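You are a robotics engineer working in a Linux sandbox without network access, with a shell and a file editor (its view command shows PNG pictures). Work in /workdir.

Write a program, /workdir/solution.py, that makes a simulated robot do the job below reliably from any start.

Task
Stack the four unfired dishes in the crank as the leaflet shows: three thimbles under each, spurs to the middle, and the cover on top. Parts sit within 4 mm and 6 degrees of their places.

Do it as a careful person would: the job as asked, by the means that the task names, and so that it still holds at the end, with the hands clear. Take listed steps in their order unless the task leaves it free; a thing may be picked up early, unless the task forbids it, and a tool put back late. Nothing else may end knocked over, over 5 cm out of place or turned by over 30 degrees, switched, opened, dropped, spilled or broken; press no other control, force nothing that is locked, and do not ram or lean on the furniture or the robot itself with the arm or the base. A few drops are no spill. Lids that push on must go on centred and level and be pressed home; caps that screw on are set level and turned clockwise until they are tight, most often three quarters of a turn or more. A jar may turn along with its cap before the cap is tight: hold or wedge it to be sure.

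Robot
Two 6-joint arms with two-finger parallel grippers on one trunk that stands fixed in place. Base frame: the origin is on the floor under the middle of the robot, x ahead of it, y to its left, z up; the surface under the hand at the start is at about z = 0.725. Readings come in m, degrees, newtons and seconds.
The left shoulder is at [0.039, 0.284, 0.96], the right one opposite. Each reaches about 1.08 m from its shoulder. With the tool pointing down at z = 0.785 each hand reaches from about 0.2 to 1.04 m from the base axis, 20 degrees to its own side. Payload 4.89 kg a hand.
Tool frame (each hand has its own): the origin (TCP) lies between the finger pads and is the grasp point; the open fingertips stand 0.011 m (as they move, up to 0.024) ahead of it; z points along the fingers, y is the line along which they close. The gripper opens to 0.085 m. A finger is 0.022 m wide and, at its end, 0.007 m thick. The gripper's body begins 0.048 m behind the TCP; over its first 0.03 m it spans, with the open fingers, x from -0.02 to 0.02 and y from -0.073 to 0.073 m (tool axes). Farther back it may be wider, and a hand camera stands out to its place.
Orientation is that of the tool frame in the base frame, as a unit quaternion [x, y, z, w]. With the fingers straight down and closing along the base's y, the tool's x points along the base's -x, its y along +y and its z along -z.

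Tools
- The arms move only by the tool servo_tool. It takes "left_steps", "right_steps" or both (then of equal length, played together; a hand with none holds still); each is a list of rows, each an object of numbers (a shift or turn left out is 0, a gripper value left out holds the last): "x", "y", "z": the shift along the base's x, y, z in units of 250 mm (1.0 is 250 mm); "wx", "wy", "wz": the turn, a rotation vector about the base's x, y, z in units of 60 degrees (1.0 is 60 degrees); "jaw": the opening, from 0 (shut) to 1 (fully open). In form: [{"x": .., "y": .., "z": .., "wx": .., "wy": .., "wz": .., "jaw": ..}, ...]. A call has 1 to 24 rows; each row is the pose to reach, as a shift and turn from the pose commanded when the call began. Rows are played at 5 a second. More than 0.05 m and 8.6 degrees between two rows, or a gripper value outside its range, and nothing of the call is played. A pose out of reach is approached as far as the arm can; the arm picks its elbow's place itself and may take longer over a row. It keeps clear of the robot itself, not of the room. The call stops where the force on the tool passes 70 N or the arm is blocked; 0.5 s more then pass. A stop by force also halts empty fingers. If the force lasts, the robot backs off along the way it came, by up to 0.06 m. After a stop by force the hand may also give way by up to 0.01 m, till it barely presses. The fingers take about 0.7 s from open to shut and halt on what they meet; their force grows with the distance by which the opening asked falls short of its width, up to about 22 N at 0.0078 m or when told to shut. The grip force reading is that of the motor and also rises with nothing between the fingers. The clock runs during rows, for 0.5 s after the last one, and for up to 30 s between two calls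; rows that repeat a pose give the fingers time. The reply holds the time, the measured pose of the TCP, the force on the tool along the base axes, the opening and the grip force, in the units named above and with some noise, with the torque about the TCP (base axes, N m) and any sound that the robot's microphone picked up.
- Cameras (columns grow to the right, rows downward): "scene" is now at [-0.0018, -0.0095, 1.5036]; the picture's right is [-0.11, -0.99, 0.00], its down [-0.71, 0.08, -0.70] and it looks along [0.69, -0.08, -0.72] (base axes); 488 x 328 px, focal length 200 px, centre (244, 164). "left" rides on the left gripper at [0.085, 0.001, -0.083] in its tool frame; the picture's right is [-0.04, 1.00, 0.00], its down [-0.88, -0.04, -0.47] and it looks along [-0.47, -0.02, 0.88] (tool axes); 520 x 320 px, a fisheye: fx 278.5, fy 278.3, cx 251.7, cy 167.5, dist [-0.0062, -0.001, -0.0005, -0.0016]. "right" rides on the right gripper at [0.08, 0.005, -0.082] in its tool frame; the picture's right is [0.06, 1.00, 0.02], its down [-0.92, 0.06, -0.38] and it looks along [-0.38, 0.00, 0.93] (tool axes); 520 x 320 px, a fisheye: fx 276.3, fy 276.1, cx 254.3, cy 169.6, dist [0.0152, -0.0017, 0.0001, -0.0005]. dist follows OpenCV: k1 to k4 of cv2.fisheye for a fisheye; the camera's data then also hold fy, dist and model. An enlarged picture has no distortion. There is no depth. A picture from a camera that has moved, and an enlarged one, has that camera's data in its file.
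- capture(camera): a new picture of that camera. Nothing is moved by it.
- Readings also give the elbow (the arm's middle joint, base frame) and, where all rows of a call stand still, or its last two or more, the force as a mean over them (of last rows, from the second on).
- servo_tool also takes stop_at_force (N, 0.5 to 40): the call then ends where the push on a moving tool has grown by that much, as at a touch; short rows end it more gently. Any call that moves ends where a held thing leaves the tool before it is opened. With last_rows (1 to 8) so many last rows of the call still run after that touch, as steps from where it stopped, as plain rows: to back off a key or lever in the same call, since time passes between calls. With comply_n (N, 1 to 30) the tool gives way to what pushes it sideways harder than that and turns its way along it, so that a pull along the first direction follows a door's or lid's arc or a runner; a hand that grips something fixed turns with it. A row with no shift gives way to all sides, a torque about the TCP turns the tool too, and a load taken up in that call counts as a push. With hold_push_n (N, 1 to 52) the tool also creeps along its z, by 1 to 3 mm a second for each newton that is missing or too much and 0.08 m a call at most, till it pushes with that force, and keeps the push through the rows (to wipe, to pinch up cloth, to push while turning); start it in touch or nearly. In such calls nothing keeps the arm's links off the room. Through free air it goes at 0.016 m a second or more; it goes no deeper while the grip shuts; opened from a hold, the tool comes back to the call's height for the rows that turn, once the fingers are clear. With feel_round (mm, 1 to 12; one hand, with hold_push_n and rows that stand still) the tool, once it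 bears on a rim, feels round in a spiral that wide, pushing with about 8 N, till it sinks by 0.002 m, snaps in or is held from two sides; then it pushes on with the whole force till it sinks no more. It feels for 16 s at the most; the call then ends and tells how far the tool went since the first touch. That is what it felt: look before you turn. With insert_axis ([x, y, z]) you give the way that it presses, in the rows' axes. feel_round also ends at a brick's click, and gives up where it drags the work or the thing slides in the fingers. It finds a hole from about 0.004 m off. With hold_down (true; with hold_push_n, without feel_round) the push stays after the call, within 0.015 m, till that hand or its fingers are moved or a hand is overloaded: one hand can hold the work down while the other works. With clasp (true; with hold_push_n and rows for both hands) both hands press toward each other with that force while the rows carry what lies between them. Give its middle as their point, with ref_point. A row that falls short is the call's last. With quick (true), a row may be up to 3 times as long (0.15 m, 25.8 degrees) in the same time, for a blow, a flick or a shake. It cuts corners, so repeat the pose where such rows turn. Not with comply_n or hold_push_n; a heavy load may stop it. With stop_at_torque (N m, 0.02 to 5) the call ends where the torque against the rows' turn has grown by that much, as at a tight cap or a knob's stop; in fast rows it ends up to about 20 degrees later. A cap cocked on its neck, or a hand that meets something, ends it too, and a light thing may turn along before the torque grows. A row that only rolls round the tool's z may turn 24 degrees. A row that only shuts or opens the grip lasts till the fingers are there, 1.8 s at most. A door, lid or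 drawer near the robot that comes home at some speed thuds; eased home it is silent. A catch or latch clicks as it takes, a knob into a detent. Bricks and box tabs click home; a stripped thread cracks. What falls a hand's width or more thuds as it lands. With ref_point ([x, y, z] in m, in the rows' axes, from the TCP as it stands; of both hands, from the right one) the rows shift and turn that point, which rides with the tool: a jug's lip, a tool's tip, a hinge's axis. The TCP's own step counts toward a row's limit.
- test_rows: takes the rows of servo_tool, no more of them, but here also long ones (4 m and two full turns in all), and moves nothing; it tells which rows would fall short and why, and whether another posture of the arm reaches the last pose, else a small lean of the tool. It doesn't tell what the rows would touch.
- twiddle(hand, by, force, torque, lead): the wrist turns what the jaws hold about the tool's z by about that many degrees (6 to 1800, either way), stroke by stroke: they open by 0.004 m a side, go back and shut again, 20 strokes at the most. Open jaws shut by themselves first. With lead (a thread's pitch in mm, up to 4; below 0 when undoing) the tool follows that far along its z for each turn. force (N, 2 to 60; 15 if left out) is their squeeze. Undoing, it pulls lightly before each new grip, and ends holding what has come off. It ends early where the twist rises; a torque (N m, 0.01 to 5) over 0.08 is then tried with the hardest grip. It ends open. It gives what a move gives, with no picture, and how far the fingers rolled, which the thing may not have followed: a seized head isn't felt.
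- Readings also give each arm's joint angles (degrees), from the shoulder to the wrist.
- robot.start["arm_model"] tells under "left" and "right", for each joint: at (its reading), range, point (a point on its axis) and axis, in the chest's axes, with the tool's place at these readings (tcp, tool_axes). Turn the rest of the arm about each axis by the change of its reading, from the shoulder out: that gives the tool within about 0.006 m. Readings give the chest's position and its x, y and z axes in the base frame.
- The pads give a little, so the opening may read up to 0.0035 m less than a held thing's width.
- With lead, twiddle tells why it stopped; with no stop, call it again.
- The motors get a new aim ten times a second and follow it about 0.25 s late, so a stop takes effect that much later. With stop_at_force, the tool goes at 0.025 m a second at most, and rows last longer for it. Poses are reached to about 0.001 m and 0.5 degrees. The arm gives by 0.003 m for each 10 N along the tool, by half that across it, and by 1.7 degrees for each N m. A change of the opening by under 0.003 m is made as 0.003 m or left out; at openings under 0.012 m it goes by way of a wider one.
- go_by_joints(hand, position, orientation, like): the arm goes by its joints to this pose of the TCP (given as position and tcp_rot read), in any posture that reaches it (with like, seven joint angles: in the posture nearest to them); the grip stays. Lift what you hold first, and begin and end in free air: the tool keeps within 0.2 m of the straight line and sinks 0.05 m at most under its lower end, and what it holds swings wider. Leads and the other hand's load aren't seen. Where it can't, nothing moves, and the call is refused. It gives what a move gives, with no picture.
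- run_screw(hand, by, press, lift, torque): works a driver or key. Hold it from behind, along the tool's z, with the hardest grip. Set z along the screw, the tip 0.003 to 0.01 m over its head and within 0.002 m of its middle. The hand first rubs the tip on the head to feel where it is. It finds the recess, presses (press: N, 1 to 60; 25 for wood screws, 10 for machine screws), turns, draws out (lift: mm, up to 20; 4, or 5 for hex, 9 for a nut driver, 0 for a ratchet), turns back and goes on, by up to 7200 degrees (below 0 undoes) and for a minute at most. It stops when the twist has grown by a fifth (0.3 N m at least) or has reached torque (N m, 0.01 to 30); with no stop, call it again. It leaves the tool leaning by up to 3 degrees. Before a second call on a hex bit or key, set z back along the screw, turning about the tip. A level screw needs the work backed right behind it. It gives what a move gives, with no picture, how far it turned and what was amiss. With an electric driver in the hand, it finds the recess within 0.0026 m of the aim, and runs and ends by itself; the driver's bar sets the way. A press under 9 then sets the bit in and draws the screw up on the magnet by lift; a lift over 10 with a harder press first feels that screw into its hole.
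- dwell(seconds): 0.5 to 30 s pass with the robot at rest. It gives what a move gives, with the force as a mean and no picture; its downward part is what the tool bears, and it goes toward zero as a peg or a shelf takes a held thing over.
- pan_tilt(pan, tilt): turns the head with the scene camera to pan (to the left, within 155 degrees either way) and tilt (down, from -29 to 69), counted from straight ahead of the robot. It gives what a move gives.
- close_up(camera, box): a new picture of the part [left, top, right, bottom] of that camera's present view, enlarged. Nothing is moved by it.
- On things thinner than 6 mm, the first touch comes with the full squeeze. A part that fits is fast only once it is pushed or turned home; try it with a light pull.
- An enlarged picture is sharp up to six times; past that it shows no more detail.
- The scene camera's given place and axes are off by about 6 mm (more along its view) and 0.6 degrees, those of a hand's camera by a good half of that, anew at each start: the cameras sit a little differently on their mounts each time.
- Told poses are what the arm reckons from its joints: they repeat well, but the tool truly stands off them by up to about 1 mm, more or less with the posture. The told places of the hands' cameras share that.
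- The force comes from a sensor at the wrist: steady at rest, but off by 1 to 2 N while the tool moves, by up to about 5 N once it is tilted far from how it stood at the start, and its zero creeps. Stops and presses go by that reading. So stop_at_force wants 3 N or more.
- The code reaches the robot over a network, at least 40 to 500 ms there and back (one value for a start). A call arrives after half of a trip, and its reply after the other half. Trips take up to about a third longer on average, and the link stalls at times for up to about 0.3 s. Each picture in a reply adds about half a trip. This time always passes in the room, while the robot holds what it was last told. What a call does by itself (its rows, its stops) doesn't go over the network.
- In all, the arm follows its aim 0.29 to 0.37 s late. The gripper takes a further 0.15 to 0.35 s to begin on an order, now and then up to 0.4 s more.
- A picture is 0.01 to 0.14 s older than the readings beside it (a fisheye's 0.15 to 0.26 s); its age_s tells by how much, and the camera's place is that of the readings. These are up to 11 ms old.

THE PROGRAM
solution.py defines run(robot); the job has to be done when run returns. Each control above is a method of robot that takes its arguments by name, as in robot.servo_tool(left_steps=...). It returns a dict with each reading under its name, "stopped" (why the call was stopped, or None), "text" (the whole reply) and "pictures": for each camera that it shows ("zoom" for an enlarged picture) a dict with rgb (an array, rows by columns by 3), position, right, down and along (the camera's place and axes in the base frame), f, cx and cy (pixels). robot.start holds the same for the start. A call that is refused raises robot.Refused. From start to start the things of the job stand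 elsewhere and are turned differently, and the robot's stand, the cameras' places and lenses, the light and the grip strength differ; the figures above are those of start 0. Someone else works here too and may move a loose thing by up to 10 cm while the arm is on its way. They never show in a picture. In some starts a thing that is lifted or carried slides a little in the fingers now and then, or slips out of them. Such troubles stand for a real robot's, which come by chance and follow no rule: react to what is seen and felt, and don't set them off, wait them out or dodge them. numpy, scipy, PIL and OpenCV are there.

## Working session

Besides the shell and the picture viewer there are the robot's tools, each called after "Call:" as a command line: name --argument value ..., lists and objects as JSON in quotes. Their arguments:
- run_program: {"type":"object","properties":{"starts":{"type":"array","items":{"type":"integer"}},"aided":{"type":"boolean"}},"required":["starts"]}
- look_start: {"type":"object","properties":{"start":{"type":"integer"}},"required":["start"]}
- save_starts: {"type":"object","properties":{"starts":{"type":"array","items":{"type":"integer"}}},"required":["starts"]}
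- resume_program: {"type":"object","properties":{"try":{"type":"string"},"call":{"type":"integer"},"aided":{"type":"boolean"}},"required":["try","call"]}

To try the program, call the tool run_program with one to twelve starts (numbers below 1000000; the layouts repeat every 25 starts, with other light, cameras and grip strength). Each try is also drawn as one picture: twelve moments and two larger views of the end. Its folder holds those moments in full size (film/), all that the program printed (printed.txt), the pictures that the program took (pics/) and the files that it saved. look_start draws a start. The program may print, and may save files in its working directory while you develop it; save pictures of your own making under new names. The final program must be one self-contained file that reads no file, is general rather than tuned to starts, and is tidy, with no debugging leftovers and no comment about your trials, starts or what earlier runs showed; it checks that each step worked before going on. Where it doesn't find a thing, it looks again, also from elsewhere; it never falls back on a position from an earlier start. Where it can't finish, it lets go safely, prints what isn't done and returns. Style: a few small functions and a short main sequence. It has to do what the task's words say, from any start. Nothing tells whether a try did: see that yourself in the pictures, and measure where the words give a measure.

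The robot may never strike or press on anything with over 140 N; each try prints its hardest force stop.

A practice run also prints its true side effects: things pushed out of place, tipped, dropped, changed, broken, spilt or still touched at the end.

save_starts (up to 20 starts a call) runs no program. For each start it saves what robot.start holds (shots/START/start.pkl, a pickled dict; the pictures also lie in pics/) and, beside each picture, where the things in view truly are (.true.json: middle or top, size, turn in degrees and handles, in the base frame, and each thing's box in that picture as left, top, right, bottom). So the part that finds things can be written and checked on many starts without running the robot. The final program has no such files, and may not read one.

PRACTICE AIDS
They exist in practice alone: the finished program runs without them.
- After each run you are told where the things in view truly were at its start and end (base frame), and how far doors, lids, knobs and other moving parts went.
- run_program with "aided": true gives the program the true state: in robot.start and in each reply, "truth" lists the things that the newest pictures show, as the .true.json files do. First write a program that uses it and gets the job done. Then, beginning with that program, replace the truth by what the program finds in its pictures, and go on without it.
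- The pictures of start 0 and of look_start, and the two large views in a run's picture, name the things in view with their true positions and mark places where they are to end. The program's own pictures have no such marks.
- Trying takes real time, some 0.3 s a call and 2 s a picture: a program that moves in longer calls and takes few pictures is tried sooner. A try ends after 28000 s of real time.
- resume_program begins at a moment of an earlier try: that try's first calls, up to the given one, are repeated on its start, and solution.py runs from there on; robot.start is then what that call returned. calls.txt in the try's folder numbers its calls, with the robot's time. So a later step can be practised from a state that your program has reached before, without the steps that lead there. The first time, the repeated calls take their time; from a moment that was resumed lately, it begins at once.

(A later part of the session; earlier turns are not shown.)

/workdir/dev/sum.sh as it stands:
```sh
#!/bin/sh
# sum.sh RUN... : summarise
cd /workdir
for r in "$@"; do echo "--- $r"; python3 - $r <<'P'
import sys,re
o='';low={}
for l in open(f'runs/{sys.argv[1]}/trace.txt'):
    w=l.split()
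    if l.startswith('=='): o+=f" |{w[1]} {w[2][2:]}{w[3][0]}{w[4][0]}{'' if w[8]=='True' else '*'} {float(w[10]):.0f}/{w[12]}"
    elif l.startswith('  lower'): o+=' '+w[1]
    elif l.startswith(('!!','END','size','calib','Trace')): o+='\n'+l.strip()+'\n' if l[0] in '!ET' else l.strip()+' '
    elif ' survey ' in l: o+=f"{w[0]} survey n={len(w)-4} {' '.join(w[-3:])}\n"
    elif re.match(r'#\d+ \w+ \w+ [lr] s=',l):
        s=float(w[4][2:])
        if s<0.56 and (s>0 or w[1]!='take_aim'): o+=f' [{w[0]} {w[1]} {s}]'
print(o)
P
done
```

Call:
run_program --starts '[86,100,101,102,103,104,105,106,107,108,109,110]' --aided true

```text
start 86: the program ran to its end; ended at 1500 s after 585 calls; force stops 0; side effects: none; picture: runs/030_start86/film.png
truly, at the start (base frame, m): crank base middle [0.843, -0.063, 0.743], turned 97.0 degrees; kiln thimble middle [0.718, 0.358, 0.751], turned 5.0 degrees; kiln thimble middle [0.708, -0.118, 0.751], turned 171.0 degrees; kiln thimble middle [0.649, 0.178, 0.751], turned -146.0 degrees; unfired dish middle [0.825, -0.225, 0.741], turned 66.0 degrees; kiln thimble middle [0.693, -0.349, 0.751], turned -177.0 degrees; kiln thimble middle [0.722, 0.077, 0.751], turned 156.0 degrees; kiln thimble middle [0.685, -0.259, 0.751], turned 98.0 degrees; unfired dish middle [0.664, -0.014, 0.741], turned 170.0 degrees; kiln thimble middle [0.869, 0.259, 0.751], turned 92.0 degrees; kiln thimble middle [0.696, -0.177, 0.751], turned 29.0 degrees; kiln thimble middle [0.932, 0.256, 0.751], turned -80.0 degrees; unfired dish middle [0.923, 0.355, 0.741], turned 166.0 degrees; kiln thimble middle [0.849, -0.336, 0.751], turned 167.0 degrees; kiln thimble middle [0.637, 0.231, 0.751], turned 84.0 degrees; kiln thimble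 middle [0.695, -0.444, 0.751], turned -93.0 degrees
truly, at the end (base frame, m): crank base middle [0.843, -0.063, 0.743], turned 97.0 degrees; kiln thimble middle [0.805, -0.068, 0.825], turned 6.0 degrees; kiln thimble middle [0.892, -0.105, 0.855], turned 127.0 degrees; kiln thimble middle [0.805, -0.067, 0.855], turned 7.0 degrees; unfired dish middle [0.859, -0.06, 0.761], turned 103.0 degrees; kiln thimble middle [0.88, -0.01, 0.795], turned -114.0 degrees; kiln thimble middle [0.892, -0.105, 0.795], turned 127.0 degrees; kiln thimble middle [0.892, -0.104, 0.825], turned 127.0 degrees; unfired dish middle [0.858, -0.062, 0.791], turned 179.0 degrees; kiln thimble middle [0.805, -0.067, 0.764], turned 6.0 degrees; kiln thimble middle [0.805, -0.067, 0.795], turned 7.0 degrees; kiln thimble middle [0.88, -0.011, 0.764], turned -114.0 degrees; unfired dish middle [0.858, -0.061, 0.821], turned 145.0 degrees; kiln thimble middle [0.891, -0.105, 0.764], turned 128.0 degrees; kiln thimble middle [0.881, -0.011, 0.855], turned -113.0 degrees; unfired dish middle [0.86, -0.061, 0.852], turned 172.0 degrees
the right hand did not get there: stopped in row 7 (right hand): the held thing left the tool; the commanded pose is now the measured one; looking again
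the thimble is not where it was; looking again
the left hand did not get there: stopped in row 5 (left hand): the held thing left the tool; the commanded pose is now the measured one; looking again
the cover has slipped; looking again

start 100: the program ran to its end; ended at 1125 s after 459 calls; force stops 0; side effects: none; picture: runs/030_start100/film.png
truly, at the start (base frame, m): crank base middle [0.885, -0.045, 0.736], turned -98.0 degrees; kiln thimble middle [0.743, 0.292, 0.745], turned 29.0 degrees; kiln thimble middle [0.647, -0.206, 0.745], turned 61.0 degrees; kiln thimble middle [0.659, 0.307, 0.745], turned 138.0 degrees; unfired dish middle [0.856, -0.267, 0.735], turned 152.0 degrees; kiln thimble middle [0.741, -0.379, 0.745], turned -63.0 degrees; kiln thimble middle [0.682, 0.214, 0.745], turned 69.0 degrees; kiln thimble middle [0.746, -0.323, 0.745], turned -176.0 degrees; unfired dish middle [0.775, 0.13, 0.735], turned -131.0 degrees; kiln thimble middle [0.65, 0.134, 0.745], turned 22.0 degrees; kiln thimble middle [0.704, -0.43, 0.745], turned 176.0 degrees; kiln thimble middle [0.629, 0.071, 0.745], turned 67.0 degrees; unfired dish middle [0.985, 0.31, 0.735], turned 25.0 degrees; kiln thimble middle [0.65, -0.333, 0.745], turned -163.0 degrees; kiln thimble middle [0.869, 0.125, 0.745], turned -120.0 degrees; kiln thimble middle [0.768, -0.236, 0.745], turned 126.0 degrees
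truly, at the end (base frame, m): crank base middle [0.885, -0.045, 0.736], turned -98.0 degrees; kiln thimble middle [0.85, 0.006, 0.758], turned -68.0 degrees; kiln thimble middle [0.923, -0.051, 0.817], turned 172.0 degrees; kiln thimble middle [0.837, -0.086, 0.817], turned 52.0 degrees; unfired dish middle [0.869, -0.043, 0.754], turned 174.0 degrees; kiln thimble middle [0.849, 0.006, 0.847], turned -68.0 degrees; kiln thimble middle [0.837, -0.086, 0.788], turned 52.0 degrees; kiln thimble middle [0.837, -0.086, 0.847], turned 51.0 degrees; unfired dish middle [0.869, -0.044, 0.784], turned -138.0 degrees; kiln thimble middle [0.849, 0.006, 0.788], turned -68.0 degrees; kiln thimble middle [0.922, -0.05, 0.847], turned 172.0 degrees; kiln thimble middle [0.837, -0.086, 0.758], turned 52.0 degrees; unfired dish middle [0.869, -0.043, 0.814], turned -3.0 degrees; kiln thimble middle [0.849, 0.006, 0.817], turned -68.0 degrees; kiln thimble middle [0.923, -0.051, 0.758], turned 172.0 degrees; kiln thimble middle [0.923, -0.051, 0.788], turned 172.0 degrees

start 101: the program ran to its end; ended at 1107 s after 485 calls; force stops 0; side effects: none; picture: runs/030_start101/film.png
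truly, at the start (base frame, m): crank base middle [0.827, 0.168, 0.73], turned 77.0 degrees; kiln thimble middle [0.735, 0.367, 0.739], turned -87.0 degrees; kiln thimble middle [0.617, -0.163, 0.739], turned 119.0 degrees; kiln thimble middle [0.638, 0.46, 0.739], turned 123.0 degrees; unfired dish middle [0.937, 0.494, 0.729], turned 54.0 degrees; kiln thimble middle [0.651, 0.023, 0.739], turned 59.0 degrees; kiln thimble middle [0.798, 0.489, 0.739], turned -37.0 degrees; kiln thimble middle [1.015, -0.138, 0.739], turned -9.0 degrees; unfired dish middle [0.619, 0.215, 0.729], turned 37.0 degrees; kiln thimble middle [0.659, 0.607, 0.739], turned 97.0 degrees; kiln thimble middle [0.655, -0.101, 0.739], turned -85.0 degrees; kiln thimble middle [0.73, 0.47, 0.739], turned 40.0 degrees; unfired dish middle [0.858, 0.332, 0.729], turned 28.0 degrees; kiln thimble middle [0.796, -0.072, 0.739], turned -154.0 degrees; kiln thimble middle [0.747, 0.57, 0.739], turned 8.0 degrees; kiln thimble middle [0.687, -0.221, 0.739], turned -44.0 degrees
truly, at the end (base frame, m): crank base middle [0.827, 0.168, 0.73], turned 77.0 degrees; kiln thimble middle [0.88, 0.203, 0.783], turned -134.0 degrees; kiln thimble middle [0.858, 0.112, 0.813], turned 107.0 degrees; kiln thimble middle [0.858, 0.112, 0.752], turned 107.0 degrees; unfired dish middle [0.843, 0.164, 0.749], turned 24.0 degrees; kiln thimble middle [0.858, 0.112, 0.783], turned 106.0 degrees; kiln thimble middle [0.881, 0.203, 0.844], turned -133.0 degrees; kiln thimble middle [0.789, 0.176, 0.844], turned -15.0 degrees; unfired dish middle [0.841, 0.164, 0.779], turned 37.0 degrees; kiln thimble middle [0.858, 0.111, 0.844], turned 107.0 degrees; kiln thimble middle [0.881, 0.203, 0.813], turned -134.0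 degrees; kiln thimble middle [0.789, 0.176, 0.813], turned -13.0 degrees; unfired dish middle [0.843, 0.163, 0.81], turned 15.0 degrees; kiln thimble middle [0.88, 0.204, 0.752], turned -134.0 degrees; kiln thimble middle [0.789, 0.176, 0.783], turned -13.0 degrees; kiln thimble middle [0.789, 0.176, 0.752], turned -12.0 degrees

start 102: the program ran to its end; ended at 1033 s after 466 calls; force stops 0; side effects: none; picture: runs/030_start102/film.png
truly, at the start (base frame, m): crank base middle [0.844, 0.058, 0.731], turned -15.0 degrees; kiln thimble middle [0.633, 0.201, 0.74], turned 9.0 degrees; kiln thimble middle [0.657, 0.133, 0.74], turned 107.0 degrees; kiln thimble middle [0.627, 0.471, 0.74], turned -81.0 degrees; unfired dish middle [0.834, 0.26, 0.73], turned 82.0 degrees; kiln thimble middle [0.709, -0.277, 0.74], turned -148.0 degrees; kiln thimble middle [0.581, 0.319, 0.74], turned -53.0 degrees; kiln thimble middle [0.644, -0.218, 0.74], turned 70.0 degrees; unfired dish middle [1.022, -0.353, 0.73], turned -136.0 degrees; kiln thimble middle [0.794, 0.381, 0.74], turned 162.0 degrees; kiln thimble middle [0.621, -0.104, 0.74], turned -58.0 degrees; kiln thimble middle [0.732, 0.164, 0.74], turned -103.0 degrees; unfired dish middle [0.861, -0.134, 0.73], turned -11.0 degrees; kiln thimble middle [0.773, -0.186, 0.74], turned 115.0 degrees; kiln thimble middle [0.754, 0.329, 0.74], turned 178.0 degrees; kiln thimble middle [0.802, -0.072, 0.74], turned -130.0 degrees
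truly, at the end (base frame, m): crank base middle [0.844, 0.058, 0.731], turned -15.0 degrees; kiln thimble middle [0.787, 0.028, 0.754], turned 15.0 degrees; kiln thimble middle [0.88, 0.004, 0.846], turned 136.0 degrees; kiln thimble middle [0.854, 0.095, 0.784], turned -104.0 degrees; unfired dish middle [0.84, 0.043, 0.75], turned 68.0 degrees; kiln thimble middle [0.787, 0.027, 0.846], turned 16.0 degrees; kiln thimble middle [0.854, 0.095, 0.815], turned -104.0 degrees; kiln thimble middle [0.787, 0.027, 0.815], turned 15.0 degrees; unfired dish middle [0.84, 0.042, 0.781], turned -105.0 degrees; kiln thimble middle [0.88, 0.004, 0.815], turned 136.0 degrees; kiln thimble middle [0.787, 0.028, 0.784], turned 16.0 degrees; kiln thimble middle [0.854, 0.096, 0.754], turned -105.0 degrees; unfired dish middle [0.84, 0.042, 0.812], turned 3.0 degrees; kiln thimble middle [0.88, 0.004, 0.754], turned 135.0 degrees; kiln thimble middle [0.88, 0.004, 0.784], turned 135.0 degrees; kiln thimble middle [0.855, 0.096, 0.846], turned -104.0 degrees

start 103: the program ran to its end; ended at 1241 s after 464 calls; force stops 0; side effects: none; picture: runs/030_start103/film.png
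truly, at the start (base frame, m): crank base middle [0.789, 0.112, 0.732], turned -75.0 degrees; kiln thimble middle [0.928, 0.118, 0.741], turned -163.0 degrees; kiln thimble middle [0.688, -0.132, 0.741], turned -122.0 degrees; kiln thimble middle [0.731, 0.26, 0.741], turned -56.0 degrees; unfired dish middle [0.866, 0.303, 0.731], turned 168.0 degrees; kiln thimble middle [0.797, -0.183, 0.741], turned 75.0 degrees; kiln thimble middle [0.541, 0.283, 0.741], turned 135.0 degrees; kiln thimble middle [0.858, -0.025, 0.741], turned 2.0 degrees; unfired dish middle [0.611, 0.184, 0.731], turned 23.0 degrees; kiln thimble middle [0.712, 0.354, 0.741], turned 47.0 degrees; kiln thimble middle [0.93, -0.306, 0.741], turned 9.0 degrees; kiln thimble middle [0.793, 0.474, 0.741], turned 97.0 degrees; unfired dish middle [0.916, -0.157, 0.731], turned 93.0 degrees; kiln thimble middle [0.645, 0.015, 0.741], turned 63.0 degrees; kiln thimble middle [0.623, 0.382, 0.741], turned 121.0 degrees; kiln thimble middle [0.749, -0.072, 0.741], turned 94.0 degrees
truly, at the end (base frame, m): crank base middle [0.789, 0.112, 0.732], turned -75.0 degrees; kiln thimble middle [0.734, 0.148, 0.755], turned -44.0 degrees; kiln thimble middle [0.827, 0.123, 0.817], turned -165.0 degrees; kiln thimble middle [0.734, 0.148, 0.817], turned -44.0 degrees; unfired dish middle [0.774, 0.109, 0.751], turned 155.0 degrees; kiln thimble middle [0.828, 0.124, 0.786], turned -165.0 degrees; kiln thimble middle [0.761, 0.055, 0.848], turned 75.0 degrees; kiln thimble middle [0.734, 0.148, 0.786], turned -45.0 degrees; unfired dish middle [0.774, 0.109, 0.782], turned 25.0 degrees; kiln thimble middle [0.827, 0.124, 0.848], turned -165.0 degrees; kiln thimble middle [0.76, 0.054, 0.786], turned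 75.0 degrees; kiln thimble middle [0.76, 0.054, 0.755], turned 75.0 degrees; unfired dish middle [0.773, 0.109, 0.814], turned 109.0 degrees; kiln thimble middle [0.761, 0.055, 0.817], turned 76.0 degrees; kiln thimble middle [0.735, 0.147, 0.848], turned -45.0 degrees; kiln thimble middle [0.828, 0.124, 0.754], turned -165.0 degrees

start 104: the program ran to its end; ended at 1301 s after 502 calls; force stops 0; side effects: none; picture: runs/030_start104/film.png
truly, at the start (base frame, m): crank base middle [0.879, 0.122, 0.734], turned 89.0 degrees; kiln thimble middle [0.638, 0.295, 0.743], turned 68.0 degrees; kiln thimble middle [0.808, -0.196, 0.743], turned 2.0 degrees; kiln thimble middle [0.631, 0.223, 0.743], turned 128.0 degrees; unfired dish middle [0.829, 0.569, 0.733], turned 19.0 degrees; kiln thimble middle [0.713, -0.193, 0.743], turned 75.0 degrees; kiln thimble middle [0.612, 0.409, 0.743], turned -11.0 degrees; kiln thimble middle [0.664, -0.02, 0.743], turned 61.0 degrees; unfired dish middle [0.954, -0.024, 0.733], turned 44.0 degrees; kiln thimble middle [0.587, 0.309, 0.743], turned -90.0 degrees; kiln thimble middle [0.92, -0.295, 0.743], turned 64.0 degrees; kiln thimble middle [0.763, 0.432, 0.743], turned 19.0 degrees; unfired dish middle [0.86, 0.292, 0.733], turned -79.0 degrees; kiln thimble middle [0.799, -0.332, 0.743], turned 49.0 degrees; kiln thimble middle [0.739, 0.269, 0.743], turned -70.0 degrees; kiln thimble middle [0.734, -0.049, 0.743], turned -91.0 degrees
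truly, at the end (base frame, m): crank base middle [0.879, 0.122, 0.734], turned 89.0 degrees; kiln thimble middle [0.838, 0.123, 0.82], turned -1.0 degrees; kiln thimble middle [0.921, 0.073, 0.851], turned 118.0 degrees; kiln thimble middle [0.921, 0.073, 0.82], turned 120.0 degrees; unfired dish middle [0.895, 0.122, 0.754], turned -14.0 degrees; kiln thimble middle [0.922, 0.072, 0.757], turned 119.0 degrees; kiln thimble middle [0.838, 0.124, 0.788], turned -1.0 degrees; kiln thimble middle [0.923, 0.17, 0.851], turned -121.0 degrees; unfired dish middle [0.894, 0.123, 0.785], turned 56.0 degrees; kiln thimble middle [0.924, 0.17, 0.82], turned -122.0 degrees; kiln thimble middle [0.922, 0.073, 0.789], turned 119.0 degrees; kiln thimble middle [0.838, 0.123, 0.757], turned -2.0 degrees; unfired dish middle [0.893, 0.122, 0.816], turned -94.0 degrees; kiln thimble middle [0.838, 0.124, 0.851], turned -2.0 degrees; kiln thimble middle [0.924, 0.17, 0.757], turned -121.0 degrees; kiln thimble middle [0.923, 0.17, 0.788], turned -121.0 degrees
the thimble is not where it was; looking again

start 105: the program ran to its end; ended at 1154 s after 490 calls; force stops 0; side effects: none; picture: runs/030_start105/film.png
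truly, at the start (base frame, m): crank base middle [0.817, 0.135, 0.732], turned -82.0 degrees; kiln thimble middle [0.709, 0.305, 0.741], turned 166.0 degrees; kiln thimble middle [0.611, 0.287, 0.741], turned 17.0 degrees; kiln thimble middle [0.744, 0.337, 0.741], turned -169.0 degrees; unfired dish middle [0.862, -0.019, 0.731], turned -65.0 degrees; kiln thimble middle [0.811, -0.273, 0.741], turned -50.0 degrees; kiln thimble middle [0.77, 0.243, 0.741], turned 168.0 degrees; kiln thimble middle [0.62, -0.106, 0.741], turned -61.0 degrees; unfired dish middle [0.689, 0.515, 0.731], turned 143.0 degrees; kiln thimble middle [0.728, 0.377, 0.741], turned -29.0 degrees; kiln thimble middle [0.94, 0.103, 0.741], turned 43.0 degrees; kiln thimble middle [0.621, -0.006, 0.741], turned -80.0 degrees; unfired dish middle [0.835, -0.17, 0.731], turned 141.0 degrees; kiln thimble middle [0.695, -0.011, 0.741], turned -90.0 degrees; kiln thimble middle [0.644, 0.398, 0.741], turned -138.0 degrees; kiln thimble middle [0.713, -0.258, 0.741], turned 40.0 degrees
truly, at the end (base frame, m): crank base middle [0.817, 0.135, 0.732], turned -82.0 degrees; kiln thimble middle [0.781, 0.081, 0.818], turned 69.0 degrees; kiln thimble middle [0.78, 0.08, 0.85], turned 69.0 degrees; kiln thimble middle [0.858, 0.141, 0.818], turned -172.0 degrees; unfired dish middle [0.801, 0.133, 0.751], turned -59.0 degrees; kiln thimble middle [0.858, 0.141, 0.755], turned -173.0 degrees; kiln thimble middle [0.78, 0.08, 0.755], turned 68.0 degrees; kiln thimble middle [0.766, 0.177, 0.85], turned -52.0 degrees; unfired dish middle [0.801, 0.134, 0.783], turned 106.0 degrees; kiln thimble middle [0.766, 0.178, 0.787], turned -52.0 degrees; kiln thimble middle [0.765, 0.178, 0.755], turned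 -52.0 degrees; kiln thimble middle [0.766, 0.177, 0.818], turned -52.0 degrees; unfired dish middle [0.801, 0.133, 0.815], turned 165.0 degrees; kiln thimble middle [0.858, 0.141, 0.85], turned -172.0 degrees; kiln thimble middle [0.858, 0.141, 0.787], turned -171.0 degrees; kiln thimble middle [0.78, 0.08, 0.787], turned 68.0 degrees
the cover is not where it was; looking again

start 106: the program ran to its end; ended at 1322 s after 482 calls; force stops 0; side effects: none; picture: runs/030_start106/film.png
truly, at the start (base frame, m): crank base middle [0.818, -0.163, 0.727], turned -5.0 degrees; kiln thimble middle [0.579, -0.073, 0.736], turned -70.0 degrees; kiln thimble middle [0.671, -0.471, 0.736], turned 160.0 degrees; kiln thimble middle [0.676, -0.097, 0.736], turned -43.0 degrees; unfired dish middle [0.764, -0.372, 0.726], turned 55.0 degrees; kiln thimble middle [0.874, -0.597, 0.736], turned 36.0 degrees; kiln thimble middle [0.811, 0.09, 0.736], turned -165.0 degrees; kiln thimble middle [0.657, -0.398, 0.736], turned 141.0 degrees; unfired dish middle [0.705, 0.079, 0.726], turned -95.0 degrees; kiln thimble middle [0.671, 0.214, 0.736], turned -38.0 degrees; kiln thimble middle [0.577, -0.552, 0.736], turned -95.0 degrees; kiln thimble middle [0.942, 0.029, 0.736], turned -120.0 degrees; unfired dish middle [0.842, 0.241, 0.726], turned 83.0 degrees; kiln thimble middle [0.91, -0.536, 0.736], turned -119.0 degrees; kiln thimble middle [0.772, -0.003, 0.736], turned -136.0 degrees; kiln thimble middle [0.631, -0.513, 0.736], turned -170.0 degrees
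truly, at the end (base frame, m): crank base middle [0.818, -0.163, 0.727], turned -5.0 degrees; kiln thimble middle [0.822, -0.123, 0.781], turned -95.0 degrees; kiln thimble middle [0.862, -0.211, 0.843], turned 145.0 degrees; kiln thimble middle [0.766, -0.201, 0.812], turned 25.0 degrees; unfired dish middle [0.816, -0.179, 0.746], turned 65.0 degrees; kiln thimble middle [0.766, -0.202, 0.75], turned 24.0 degrees; kiln thimble middle [0.863, -0.211, 0.75], turned 145.0 degrees; kiln thimble middle [0.862, -0.211, 0.812], turned 145.0 degrees; unfired dish middle [0.817, -0.18, 0.777], turned -116.0 degrees; kiln thimble middle [0.766, -0.202, 0.781], turned 24.0 degrees; kiln thimble middle [0.822, -0.123, 0.843], turned -96.0 degrees; kiln thimble middle [0.862, -0.211, 0.781], turned 145.0 degrees; unfired dish middle [0.818, -0.178, 0.808], turned 63.0 degrees; kiln thimble middle [0.822, -0.123, 0.75], turned -96.0 degrees; kiln thimble middle [0.766, -0.2, 0.843], turned 24.0 degrees; kiln thimble middle [0.822, -0.123, 0.812], turned -95.0 degrees
the thimble is not where it was; looking again

start 107: the program ran to its end; ended at 1168 s after 466 calls; force stops 0; side effects: none; picture: runs/030_start107/film.png
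truly, at the start (base frame, m): crank base middle [0.9, -0.037, 0.744], turned -35.0 degrees; kiln thimble middle [0.99, 0.274, 0.752], turned -164.0 degrees; kiln thimble middle [0.742, -0.254, 0.752], turned -37.0 degrees; kiln thimble middle [0.871, 0.32, 0.752], turned 38.0 degrees; unfired dish middle [0.661, 0.279, 0.742], turned 127.0 degrees; kiln thimble middle [0.746, -0.405, 0.752], turned -113.0 degrees; kiln thimble middle [0.796, 0.158, 0.752], turned 12.0 degrees; kiln thimble middle [0.807, -0.385, 0.752], turned -22.0 degrees; unfired dish middle [0.683, -0.025, 0.742], turned -16.0 degrees; kiln thimble middle [0.761, 0.111, 0.752], turned 54.0 degrees; kiln thimble middle [0.797, -0.33, 0.752], turned -94.0 degrees; kiln thimble middle [0.709, 0.085, 0.752], turned -96.0 degrees; unfired dish middle [1.016, -0.22, 0.742], turned -180.0 degrees; kiln thimble middle [0.712, -0.201, 0.752], turned -139.0 degrees; kiln thimble middle [0.796, 0.261, 0.752], turned 48.0 degrees; kiln thimble middle [0.789, -0.455, 0.752], turned 157.0 degrees
truly, at the end (base frame, m): crank base middle [0.9, -0.037, 0.744], turned -35.0 degrees; kiln thimble middle [0.923, -0.004, 0.766], turned -125.0 degrees; kiln thimble middle [0.837, -0.045, 0.796], turned -4.0 degrees; kiln thimble middle [0.837, -0.045, 0.766], turned -5.0 degrees; unfired dish middle [0.892, -0.05, 0.762], turned 102.0 degrees; kiln thimble middle [0.923, -0.004, 0.796], turned -125.0 degrees; kiln thimble middle [0.916, -0.099, 0.857], turned 115.0 degrees; kiln thimble middle [0.837, -0.046, 0.827], turned -4.0 degrees; unfired dish middle [0.892, -0.05, 0.793], turned -23.0 degrees; kiln thimble middle [0.837, -0.046, 0.857], turned -5.0 degrees; kiln thimble middle [0.923, -0.004, 0.827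], turned -125.0 degrees; kiln thimble middle [0.923, -0.004, 0.857], turned -124.0 degrees; unfired dish middle [0.892, -0.051, 0.823], turned -171.0 degrees; kiln thimble middle [0.915, -0.1, 0.796], turned 116.0 degrees; kiln thimble middle [0.915, -0.1, 0.827], turned 115.0 degrees; kiln thimble middle [0.915, -0.099, 0.766], turned 115.0 degrees

start 108: the program ran to its end; ended at 1493 s after 542 calls; force stops 0; side effects: none; picture: runs/030_start108/film.png
truly, at the start (base frame, m): crank base middle [0.817, 0.11, 0.728], turned 78.0 degrees; kiln thimble middle [0.652, 0.3, 0.736], turned -92.0 degrees; kiln thimble middle [0.82, -0.03, 0.736], turned -149.0 degrees; kiln thimble middle [0.614, 0.185, 0.736], turned -179.0 degrees; unfired dish middle [0.864, -0.3, 0.726], turned -91.0 degrees; kiln thimble middle [0.736, -0.136, 0.736], turned 96.0 degrees; kiln thimble middle [0.584, 0.239, 0.736], turned -36.0 degrees; kiln thimble middle [0.697, -0.222, 0.736], turned 107.0 degrees; unfired dish middle [0.967, -0.148, 0.726], turned 31.0 degrees; kiln thimble middle [0.657, 0.201, 0.736], turned 130.0 degrees; kiln thimble middle [0.889, -0.072, 0.736], turned -168.0 degrees; kiln thimble middle [0.924, 0.404, 0.736], turned 98.0 degrees; unfired dish middle [0.831, 0.421, 0.726], turned -152.0 degrees; kiln thimble middle [0.832, -0.091, 0.736], turned -122.0 degrees; kiln thimble middle [0.717, 0.225, 0.736], turned 20.0 degrees; kiln thimble middle [0.778, -0.12, 0.736], turned -56.0 degrees
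truly, at the end (base frame, m): crank base middle [0.817, 0.11, 0.728], turned 78.0 degrees; kiln thimble middle [0.867, 0.146, 0.778], turned -132.0 degrees; kiln thimble middle [0.867, 0.146, 0.749], turned -132.0 degrees; kiln thimble middle [0.849, 0.056, 0.837], turned 108.0 degrees; unfired dish middle [0.832, 0.106, 0.746], turned -59.0 degrees; kiln thimble middle [0.849, 0.057, 0.808], turned 108.0 degrees; kiln thimble middle [0.867, 0.146, 0.808], turned -132.0 degrees; kiln thimble middle [0.849, 0.056, 0.778], turned 108.0 degrees; unfired dish middle [0.833, 0.107, 0.775], turned 50.0 degrees; kiln thimble middle [0.78, 0.117, 0.808], turned -12.0 degrees; kiln thimble middle [0.849, 0.056, 0.749], turned 108.0 degrees; kiln thimble middle [0.867, 0.146, 0.837], turned -132.0 degrees; unfired dish middle [0.832, 0.107, 0.804], turned -178.0 degrees; kiln thimble middle [0.78, 0.118, 0.749], turned -12.0 degrees; kiln thimble middle [0.78, 0.117, 0.778], turned -11.0 degrees; kiln thimble middle [0.78, 0.118, 0.837], turned -11.0 degrees
the left hand did not get there: stopped in row 6 (left hand): the held thing left the tool; the commanded pose is now the measured one; looking again
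the left hand did not get there: stopped in row 6 (left hand): the held thing left the tool; the commanded pose is now the measured one; looking again

start 109: the program ran to its end; ended at 1300 s after 498 calls; force stops 0; side effects: none; picture: runs/030_start109/film.png
truly, at the start (base frame, m): crank base middle [0.898, 0.047, 0.736], turned -174.0 degrees; kiln thimble middle [0.871, 0.395, 0.745], turned -128.0 degrees; kiln thimble middle [0.706, -0.292, 0.745], turned -25.0 degrees; kiln thimble middle [0.675, 0.321, 0.745], turned 135.0 degrees; unfired dish middle [0.966, 0.384, 0.735], turned 105.0 degrees; kiln thimble middle [0.727, -0.138, 0.745], turned -37.0 degrees; kiln thimble middle [0.782, 0.247, 0.745], turned -170.0 degrees; kiln thimble middle [0.669, -0.367, 0.745], turned -12.0 degrees; unfired dish middle [0.884, -0.138, 0.735], turned -59.0 degrees; kiln thimble middle [0.729, 0.321, 0.745], turned 102.0 degrees; kiln thimble middle [1.0, -0.116, 0.745], turned 48.0 degrees; kiln thimble middle [0.708, 0.379, 0.745], turned -164.0 degrees; unfired dish middle [0.872, -0.352, 0.735], turned -105.0 degrees; kiln thimble middle [1.018, -0.281, 0.745], turned 78.0 degrees; kiln thimble middle [0.68, 0.257, 0.745], turned 27.0 degrees; kiln thimble middle [0.76, -0.226, 0.745], turned 136.0 degrees
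truly, at the end (base frame, m): crank base middle [0.898, 0.047, 0.736], turned -174.0 degrees; kiln thimble middle [0.942, 0.095, 0.758], turned -144.0 degrees; kiln thimble middle [0.902, 0.007, 0.851], turned 96.0 degrees; kiln thimble middle [0.902, 0.007, 0.789], turned 96.0 degrees; unfired dish middle [0.897, 0.062, 0.755], turned 81.0 degrees; kiln thimble middle [0.846, 0.085, 0.789], turned -23.0 degrees; kiln thimble middle [0.847, 0.085, 0.82], turned -24.0 degrees; kiln thimble middle [0.847, 0.085, 0.851], turned -24.0 degrees; unfired dish middle [0.896, 0.062, 0.786], turned -53.0 degrees; kiln thimble middle [0.942, 0.094, 0.82], turned -144.0 degrees; kiln thimble middle [0.942, 0.094, 0.851], turned -144.0 degrees; unfired dish middle [0.897, 0.062, 0.817], turned -88.0 degrees; kiln thimble middle [0.846, 0.085, 0.758], turned -24.0 degrees; kiln thimble middle [0.942, 0.094, 0.789], turned -144.0 degrees; kiln thimble middle [0.902, 0.007, 0.82], turned 96.0 degrees; unfired dish middle [0.898, 0.062, 0.847], turned 124.0 degrees
the left hand did not get there: stopped in row 7 (left hand): the held thing left the tool; the commanded pose is now the measured one; looking again

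start 110: the program ran to its end; ended at 2220 s after 825 calls; force stops 0; side effects: none; picture: runs/030_start110/film.png
truly, at the start (base frame, m): crank base middle [0.871, -0.035, 0.736], turned 105.0 degrees; kiln thimble middle [0.811, 0.224, 0.745], turned -161.0 degrees; kiln thimble middle [0.632, -0.161, 0.745], turned 175.0 degrees; kiln thimble middle [0.723, 0.238, 0.745], turned 41.0 degrees; unfired dish middle [0.825, -0.193, 0.735], turned -143.0 degrees; kiln thimble middle [0.612, -0.207, 0.745], turned -122.0 degrees; kiln thimble middle [1.07, 0.223, 0.745], turned -106.0 degrees; kiln thimble middle [0.648, -0.35, 0.745], turned 142.0 degrees; unfired dish middle [0.985, 0.379, 0.735], turned 175.0 degrees; kiln thimble middle [0.707, 0.138, 0.745], turned -89.0 degrees; kiln thimble middle [0.713, -0.099, 0.745], turned 37.0 degrees; kiln thimble middle [0.79, 0.324, 0.745], turned -42.0 degrees; unfired dish middle [0.919, 0.16, 0.735], turned -45.0 degrees; kiln thimble middle [0.741, -0.245, 0.745], turned 70.0 degrees; kiln thimble middle [0.949, 0.271, 0.745], turned -108.0 degrees; kiln thimble middle [0.788, -0.391, 0.745], turned -10.0 degrees
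truly, at the end (base frame, m): crank base middle [0.871, -0.035, 0.736], turned 105.0 degrees; kiln thimble middle [0.899, 0.023, 0.819], turned -105.0 degrees; kiln thimble middle [0.833, -0.045, 0.849], turned 15.0 degrees; kiln thimble middle [0.833, -0.045, 0.758], turned 15.0 degrees; unfired dish middle [0.885, -0.03, 0.755], turned -128.0 degrees; kiln thimble middle [0.898, 0.022, 0.849], turned -105.0 degrees; kiln thimble middle [0.899, 0.022, 0.758], turned -104.0 degrees; kiln thimble middle [0.924, -0.069, 0.788], turned 135.0 degrees; unfired dish middle [0.885, -0.03, 0.785], turned 146.0 degrees; kiln thimble middle [0.899, 0.022, 0.788], turned -104.0 degrees; kiln thimble middle [0.833, -0.045, 0.788], turned 15.0 degrees; kiln thimble middle [0.924, -0.069, 0.819], turned 135.0 degrees; unfired dish middle [0.885, -0.03, 0.815], turned -56.0 degrees; kiln thimble middle [0.833, -0.044, 0.819], turned 15.0 degrees; kiln thimble middle [0.924, -0.069, 0.758], turned 135.0 degrees; kiln thimble middle [0.924, -0.069, 0.849], turned 135.0 degrees
the thimble has slipped; looking again
the thimble does not go home; looking again
the thimble has slipped; looking again
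the thimble has slipped; looking again
the thimble has slipped; looking again
the thimble has slipped; looking again
the thimble has slipped; looking again
the thimble has slipped; looking again
the thimble has slipped; looking again
the thimble has slipped; looking again
the thimble has slipped; looking again
```

```bash
cd /workdir && dev/sum.sh 030_start110 030_start86 | cut -c1-700; cat dev/case.py; cat dev/tr.py
```

```text
--- 030_start110
size 0.9981 height 0.7247 calib (True, [1.7, -0.9, -3.1]) (True, [0.5, -0.5, 1.1]) #39 survey n=17 d0.70 t0.69 t0.68
 |#43 0tl 169/35 -0.4 |#66 1tl 124/45 -0.4 |#85 2tr 34/26 0.6 |#113 3dr -15/25 [#121 take_aim 0.53] [#122 take_aim 0.55] 0.4 [#134 inspect 0.5] [#136 inspect 0.55] |#138 4tr -146/25 [#145 check_hold 0.53] [#146 take_aim 0.54] [#150 check_hold 0.45]
!! #150 MISHAP the thimble has slipped
 4.2#168 survey n=13 t0.72 d0.70 t0.67
 |#171 4tr -169/25 [#178 check_hold 0.52] [#179 take_aim 0.47] [#182 take_aim 0.44] [#184 check_hold 0.54] [#185 take_aim 0.47] [#187 check_hold 0.52] [#188 take_aim 0.46]
!! #188 MISHAP the thimble does not go home
 0.4#206 survey n=13 t0.71 d0.70 t0.67
 |#210 4tr -146/25 [#217 check_hold 0.51] [#218 take_aim 0.53] [#222 check_hold 0.43]
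!! #222 MISHAP the thimble has slipped
 4.2#240 survey n=13 t0.71 d0.71 t0.69
 |#243 4tr -169/25 [#250 check_hold 0.51] [#251 take_aim 0.49] [#255 check_hold 0.48]
!! #255 MISHAP the thimble has slipped
 -0.6#273 survey n=13 t0.71 d0.70 t0.68
 |#277 4tr -79/25 [#289 check_hold 0.52] 0.7 |#296 5tr 146/25 0.3 |#315 6tr 34/25 0.6 |#340 7dl 60/25 -0.1 |#370 8tr -146/25 [#377 check_hold 0.52] [#378 take_aim 0.55] [#382 check_hold 0.44]
!! #382 MISHAP the thimble has slipped
 -0.3#400 survey n=9 t0.72 t0.72 t0.71
 |#403 8tr -169/25 [#410 check_hold 0.51] [#411 take_aim 0.52] [#415 check_hold 0.45]
!! #415 MISHAP the thimble has slipped
 -0.3#433 survey n=9 t0.73 t0.72 t0.71
 |#436 8tr -146/26 [#444 check_hold 0.52] [#445 take_aim 0.52] [#449 check_hold 0.44]
!! #449 MISHAP the thimble has slipped
 -0.5#468 survey n=9 t0.73 t0.73 t0.71
 |#471 8tr -169/26 [#479 check_hold 0.52] [#480 take_aim 0.47] [#482 check_hold 0.54] [#483 take_aim 0.48] [#487 check_hold 0.45]
!! #487 MISHAP the thimble has slipped
 0.3#506 survey n=9 t0.74 t0.73 t0.72
 |#510 8tr -101/25 [#517 check_hold 0.49] [#522 check_hold 0.42]
!! #522 MISHAP the thimble has slipped
 0.1#540 survey n=9 t0.74 t0.73 t0.71
 |#543 8tl 169/35 -0.3 |#564 9tl 34/25 -0.3 |#587 10tr -34/25 [#594 check_hold 0.46]
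!! #594 MISHAP the thimble has slipped
 0.1#612 survey n=7 t0.73 t0.72 t0.72
 |#617 10tr 34/25 0.5 |#644 11dl 45/25 -0.7 [#666 inspect 0.49] |#673 12tr -146/26 [#681 check_hold 0.29]
!! #681 MISHAP the thimble has slipped
 21.7#699 survey n=5 t0.74 t0.71 t0.71
 |#702 12tr -169/26 [#711 take_aim 0.48] [#714 take_aim 0.47] [#717 take_aim 0.52] [#721 check_hold 0.51] 0.7 [#726 inspect 0.55] |#730 13tr 169/25 0.9 |#750 14tr 34/25 0.9 |#775 15dr -45/25 0.8 |#802 16cr 105/25 [#810 take_aim 0.55] [#812 take_aim 0.16] 1.9
--- 030_start86
size 0.9993 height 0.7298 calib (True, [1.0, -0.5, 3.1]) (True, [-2.9, -1.0, -0.1]) #45 survey n=17 t0.71 t0.70 t0.70
 |#48 0tr -34/25 0.3 |#71 1tl 34/25 -0.3 |#92 2tl -11/25 [#104 check_hold 0.53] -0.3 |#117 3dr -30/25
!! #125 MISHAP the right hand did not get there: stopped in row 7 (right hand): the held thing left the tool; the commanded pose is now the measured one
#147 survey n=14 t0.74 t0.74 t0.70
 |#151 3dl 0/25 -0.4 |#182 4tr -169/25 0.2 [#203 look_at 0.11]
!! #203 MISHAP the thimble is not where it was
#223 survey n=12 t0.75 t0.74 t0.73
 |#226 5tr -169/25 0.3 |#248 6tl 34/25
!! #253 MISHAP the left hand did not get there: stopped in row 5 (left hand): the held thing left the tool; the commanded pose is now the measured one
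 27.5#271 survey n=11 t0.74 t0.74 t0.73
 |#276 6tr -34/25 0.1 |#301 7dl 15/25 -0.1 [#334 inspect 0.49] |#339 8tr -146/25 -0.0 |#360 9tr 169/25 0.1 |#382 10tl 34/25 -0.1 |#404 11dl 45/25 -0.3 |#435 12tr 169/25 0.5 |#457 13tl 34/25 0.2 |#477 14tl 11/25 -0.4 |#505 15dr 45/25 0.2 |#530 16cr -30/25 [#537 check_hold 0.45]
!! #537 MISHAP the cover has slipped
 10.0#557 survey n=1 None b0.81 c0.72
 |#562 16cr -75/26 1.1
"""case.py RUN CALL... [-v]: picture and overlay -> v/d.png"""
import sys,pickle
sys.path.insert(0,'dev')
from replay import *
M=module(None,True); R=Fake(sys.argv[1])
tiles=[]; cases={c['call']:c for c in pickle.load(open(f'runs/{sys.argv[1]}/cases.pkl','rb'))[0]}
for n in [int(a) for a in sys.argv[2:] if a.isdigit()]:
    rgb=np.array(Image.open(R.files.get((n-1,'zoom')) or R.files[n-1,'scene']).convert('RGB'))
    if n in cases:
        c=cases[n]; pic=M.Picture(rgb,*c['cam']); sh,g,span,slack,hide=c['args']; g=list(g.astype(float))
        if '-v' in sys.argv:
            for p,s in M.match(pic,sh,g,span,hide,keep=6):
                q,t=M.fit(pic,sh,p,slack,hide); print(n,'%.2f'%s,p[:3,3]*1000,yaw(p),'-> %.2f'%t,q[:3,3]*1000,yaw(q))
        rgb=draw(M,pic,sh,c['pose'],hide)
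    tiles.append(cv2.resize(rgb,(420,420)))
while len(tiles)>3 and len(tiles)%3: tiles.append(tiles[0]*0)
Image.fromarray(np.vstack([np.hstack(tiles[i:i+3]) for i in range(0,len(tiles),3)])).save('v/d.png')
"""tr.py RUN CALL... : loose/tilted things by the truth, and the believed state"""
import sys,pickle,os,numpy as np
s,l=pickle.load(open(f'/workdir/runs/{sys.argv[1]}/log.pkl','rb'))
f=f'/workdir/runs/{sys.argv[1]}/cases.pkl'
states=pickle.load(open(f,'rb'))[1] if os.path.exists(f) else {}
for c in map(int,sys.argv[2:]):
    k=max(i for i in range(c) if l[i][0]=='capture'); T=l[k][2]['truth']; b=np.array(s['truth'][0]['centre'][:2])
    print(c,'true',*[f"{t['name'].split()[1][0]}({t['centre'][0]*1000:.0f} {t['centre'][1]*1000:.0f} {t['centre'][2]*1000:.0f})/{t['tilt']}" for t in T[1:] if np.linalg.norm(t['centre'][:2]-b)>0.075 or t['tilt']>3],'base',b)
    if c in states: print('  mine',*['%s(%.0f %.0f %.0f)/%.0f %.2f'%(k[0],*(p@[0,0,0.02 if k[0]=='t' else 0.01,1])[:3]*1000,np.degrees(np.arccos(min(1,p[2,2]))),sc) for k,p,_,sc,_ in states[c]['loose']])
```

```bash
cd /workdir && sed -i 's/M.match(pic,sh,g,span,hide,keep=6)/M.match(pic,sh,g,span,8,hide)/' dev/case.py && python3 dev/case.py 030_start110 145 150 222 382 594 681 && grep -E "^#(14[0-9]|15[0-9]|17[0-9]|18[0-9]) " runs/030_start110/trace.txt | cut -c1-200
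```

```text
#140 pick thimble r s=0.70 [ 738.8 -250.7  724.8] 69.9 d [-0.1 -0.   0.3] [-0.1 -0.1 -0.1]
#145 check_hold thimble r s=0.53 [884.1 -64.  793.3] 135.2 d [ 0.5  0.6 -0.6] [ 0.1 -0.1 -0.3]
#146 take_aim thimble r s=0.54 [929.1 -72.9 737.7] 134.6 d [0.5 0.1 0.2] [-0. -0. -0.]
#150 check_hold thimble r s=0.45 [929.  -72.8 780.7] 136.2 d [0.3 0.  0.5] [ 0.  -0.6  0.7]
#171 look_at thimble r s=0.71 [ 652.4 -353.8  724.5] 141.8 d [ 7.5 -3.1 -0.1] [0.2 0.4 1.1]
#173 pick thimble r s=0.67 [ 652.4 -353.7  724.7] 141.7 d [0.1 0.1 0.1] [-0. -0. -0.]
#178 check_hold thimble r s=0.52 [890.  -48.5 793.6] 135.8 d [ 0.2 -0.1 -0.1] [ 0.1 -0.1  0. ]
#179 take_aim thimble r s=0.47 [928.9 -72.9 738.1] 134.7 d [0.3 0.1 0.5] [-0.  0.  0.]
#181 check_hold thimble r s=0.57 [882.4 -43.3 793.3] 135.3 d [-0.   0.2 -0.2] [ 0.  -0.1 -0.1]
#182 take_aim thimble r s=0.44 [929.  -72.9 737.6] 134.7 d [0.4 0.1 0.1] [-0.  0.  0.]
#184 check_hold thimble r s=0.54 [869.3 -34.5 794.3] 135.4 d [0.4 0.3 0.2] [0.1 0.  0.1]
#185 take_aim thimble r s=0.47 [929.3 -72.8 737.6] 134.7 d [0.6 0.1 0. ] [-0.  0. -0.]
#187 check_hold thimble r s=0.52 [852.7 -23.8 793.9] 135.8 d [-0.3 -0.3 -0. ] [-0.2  0.  -0.1]
#188 take_aim thimble r s=0.46 [929.  -72.8 737.7] 134.7 d [0.4 0.2 0.1] [-0.  0.  0.]
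```

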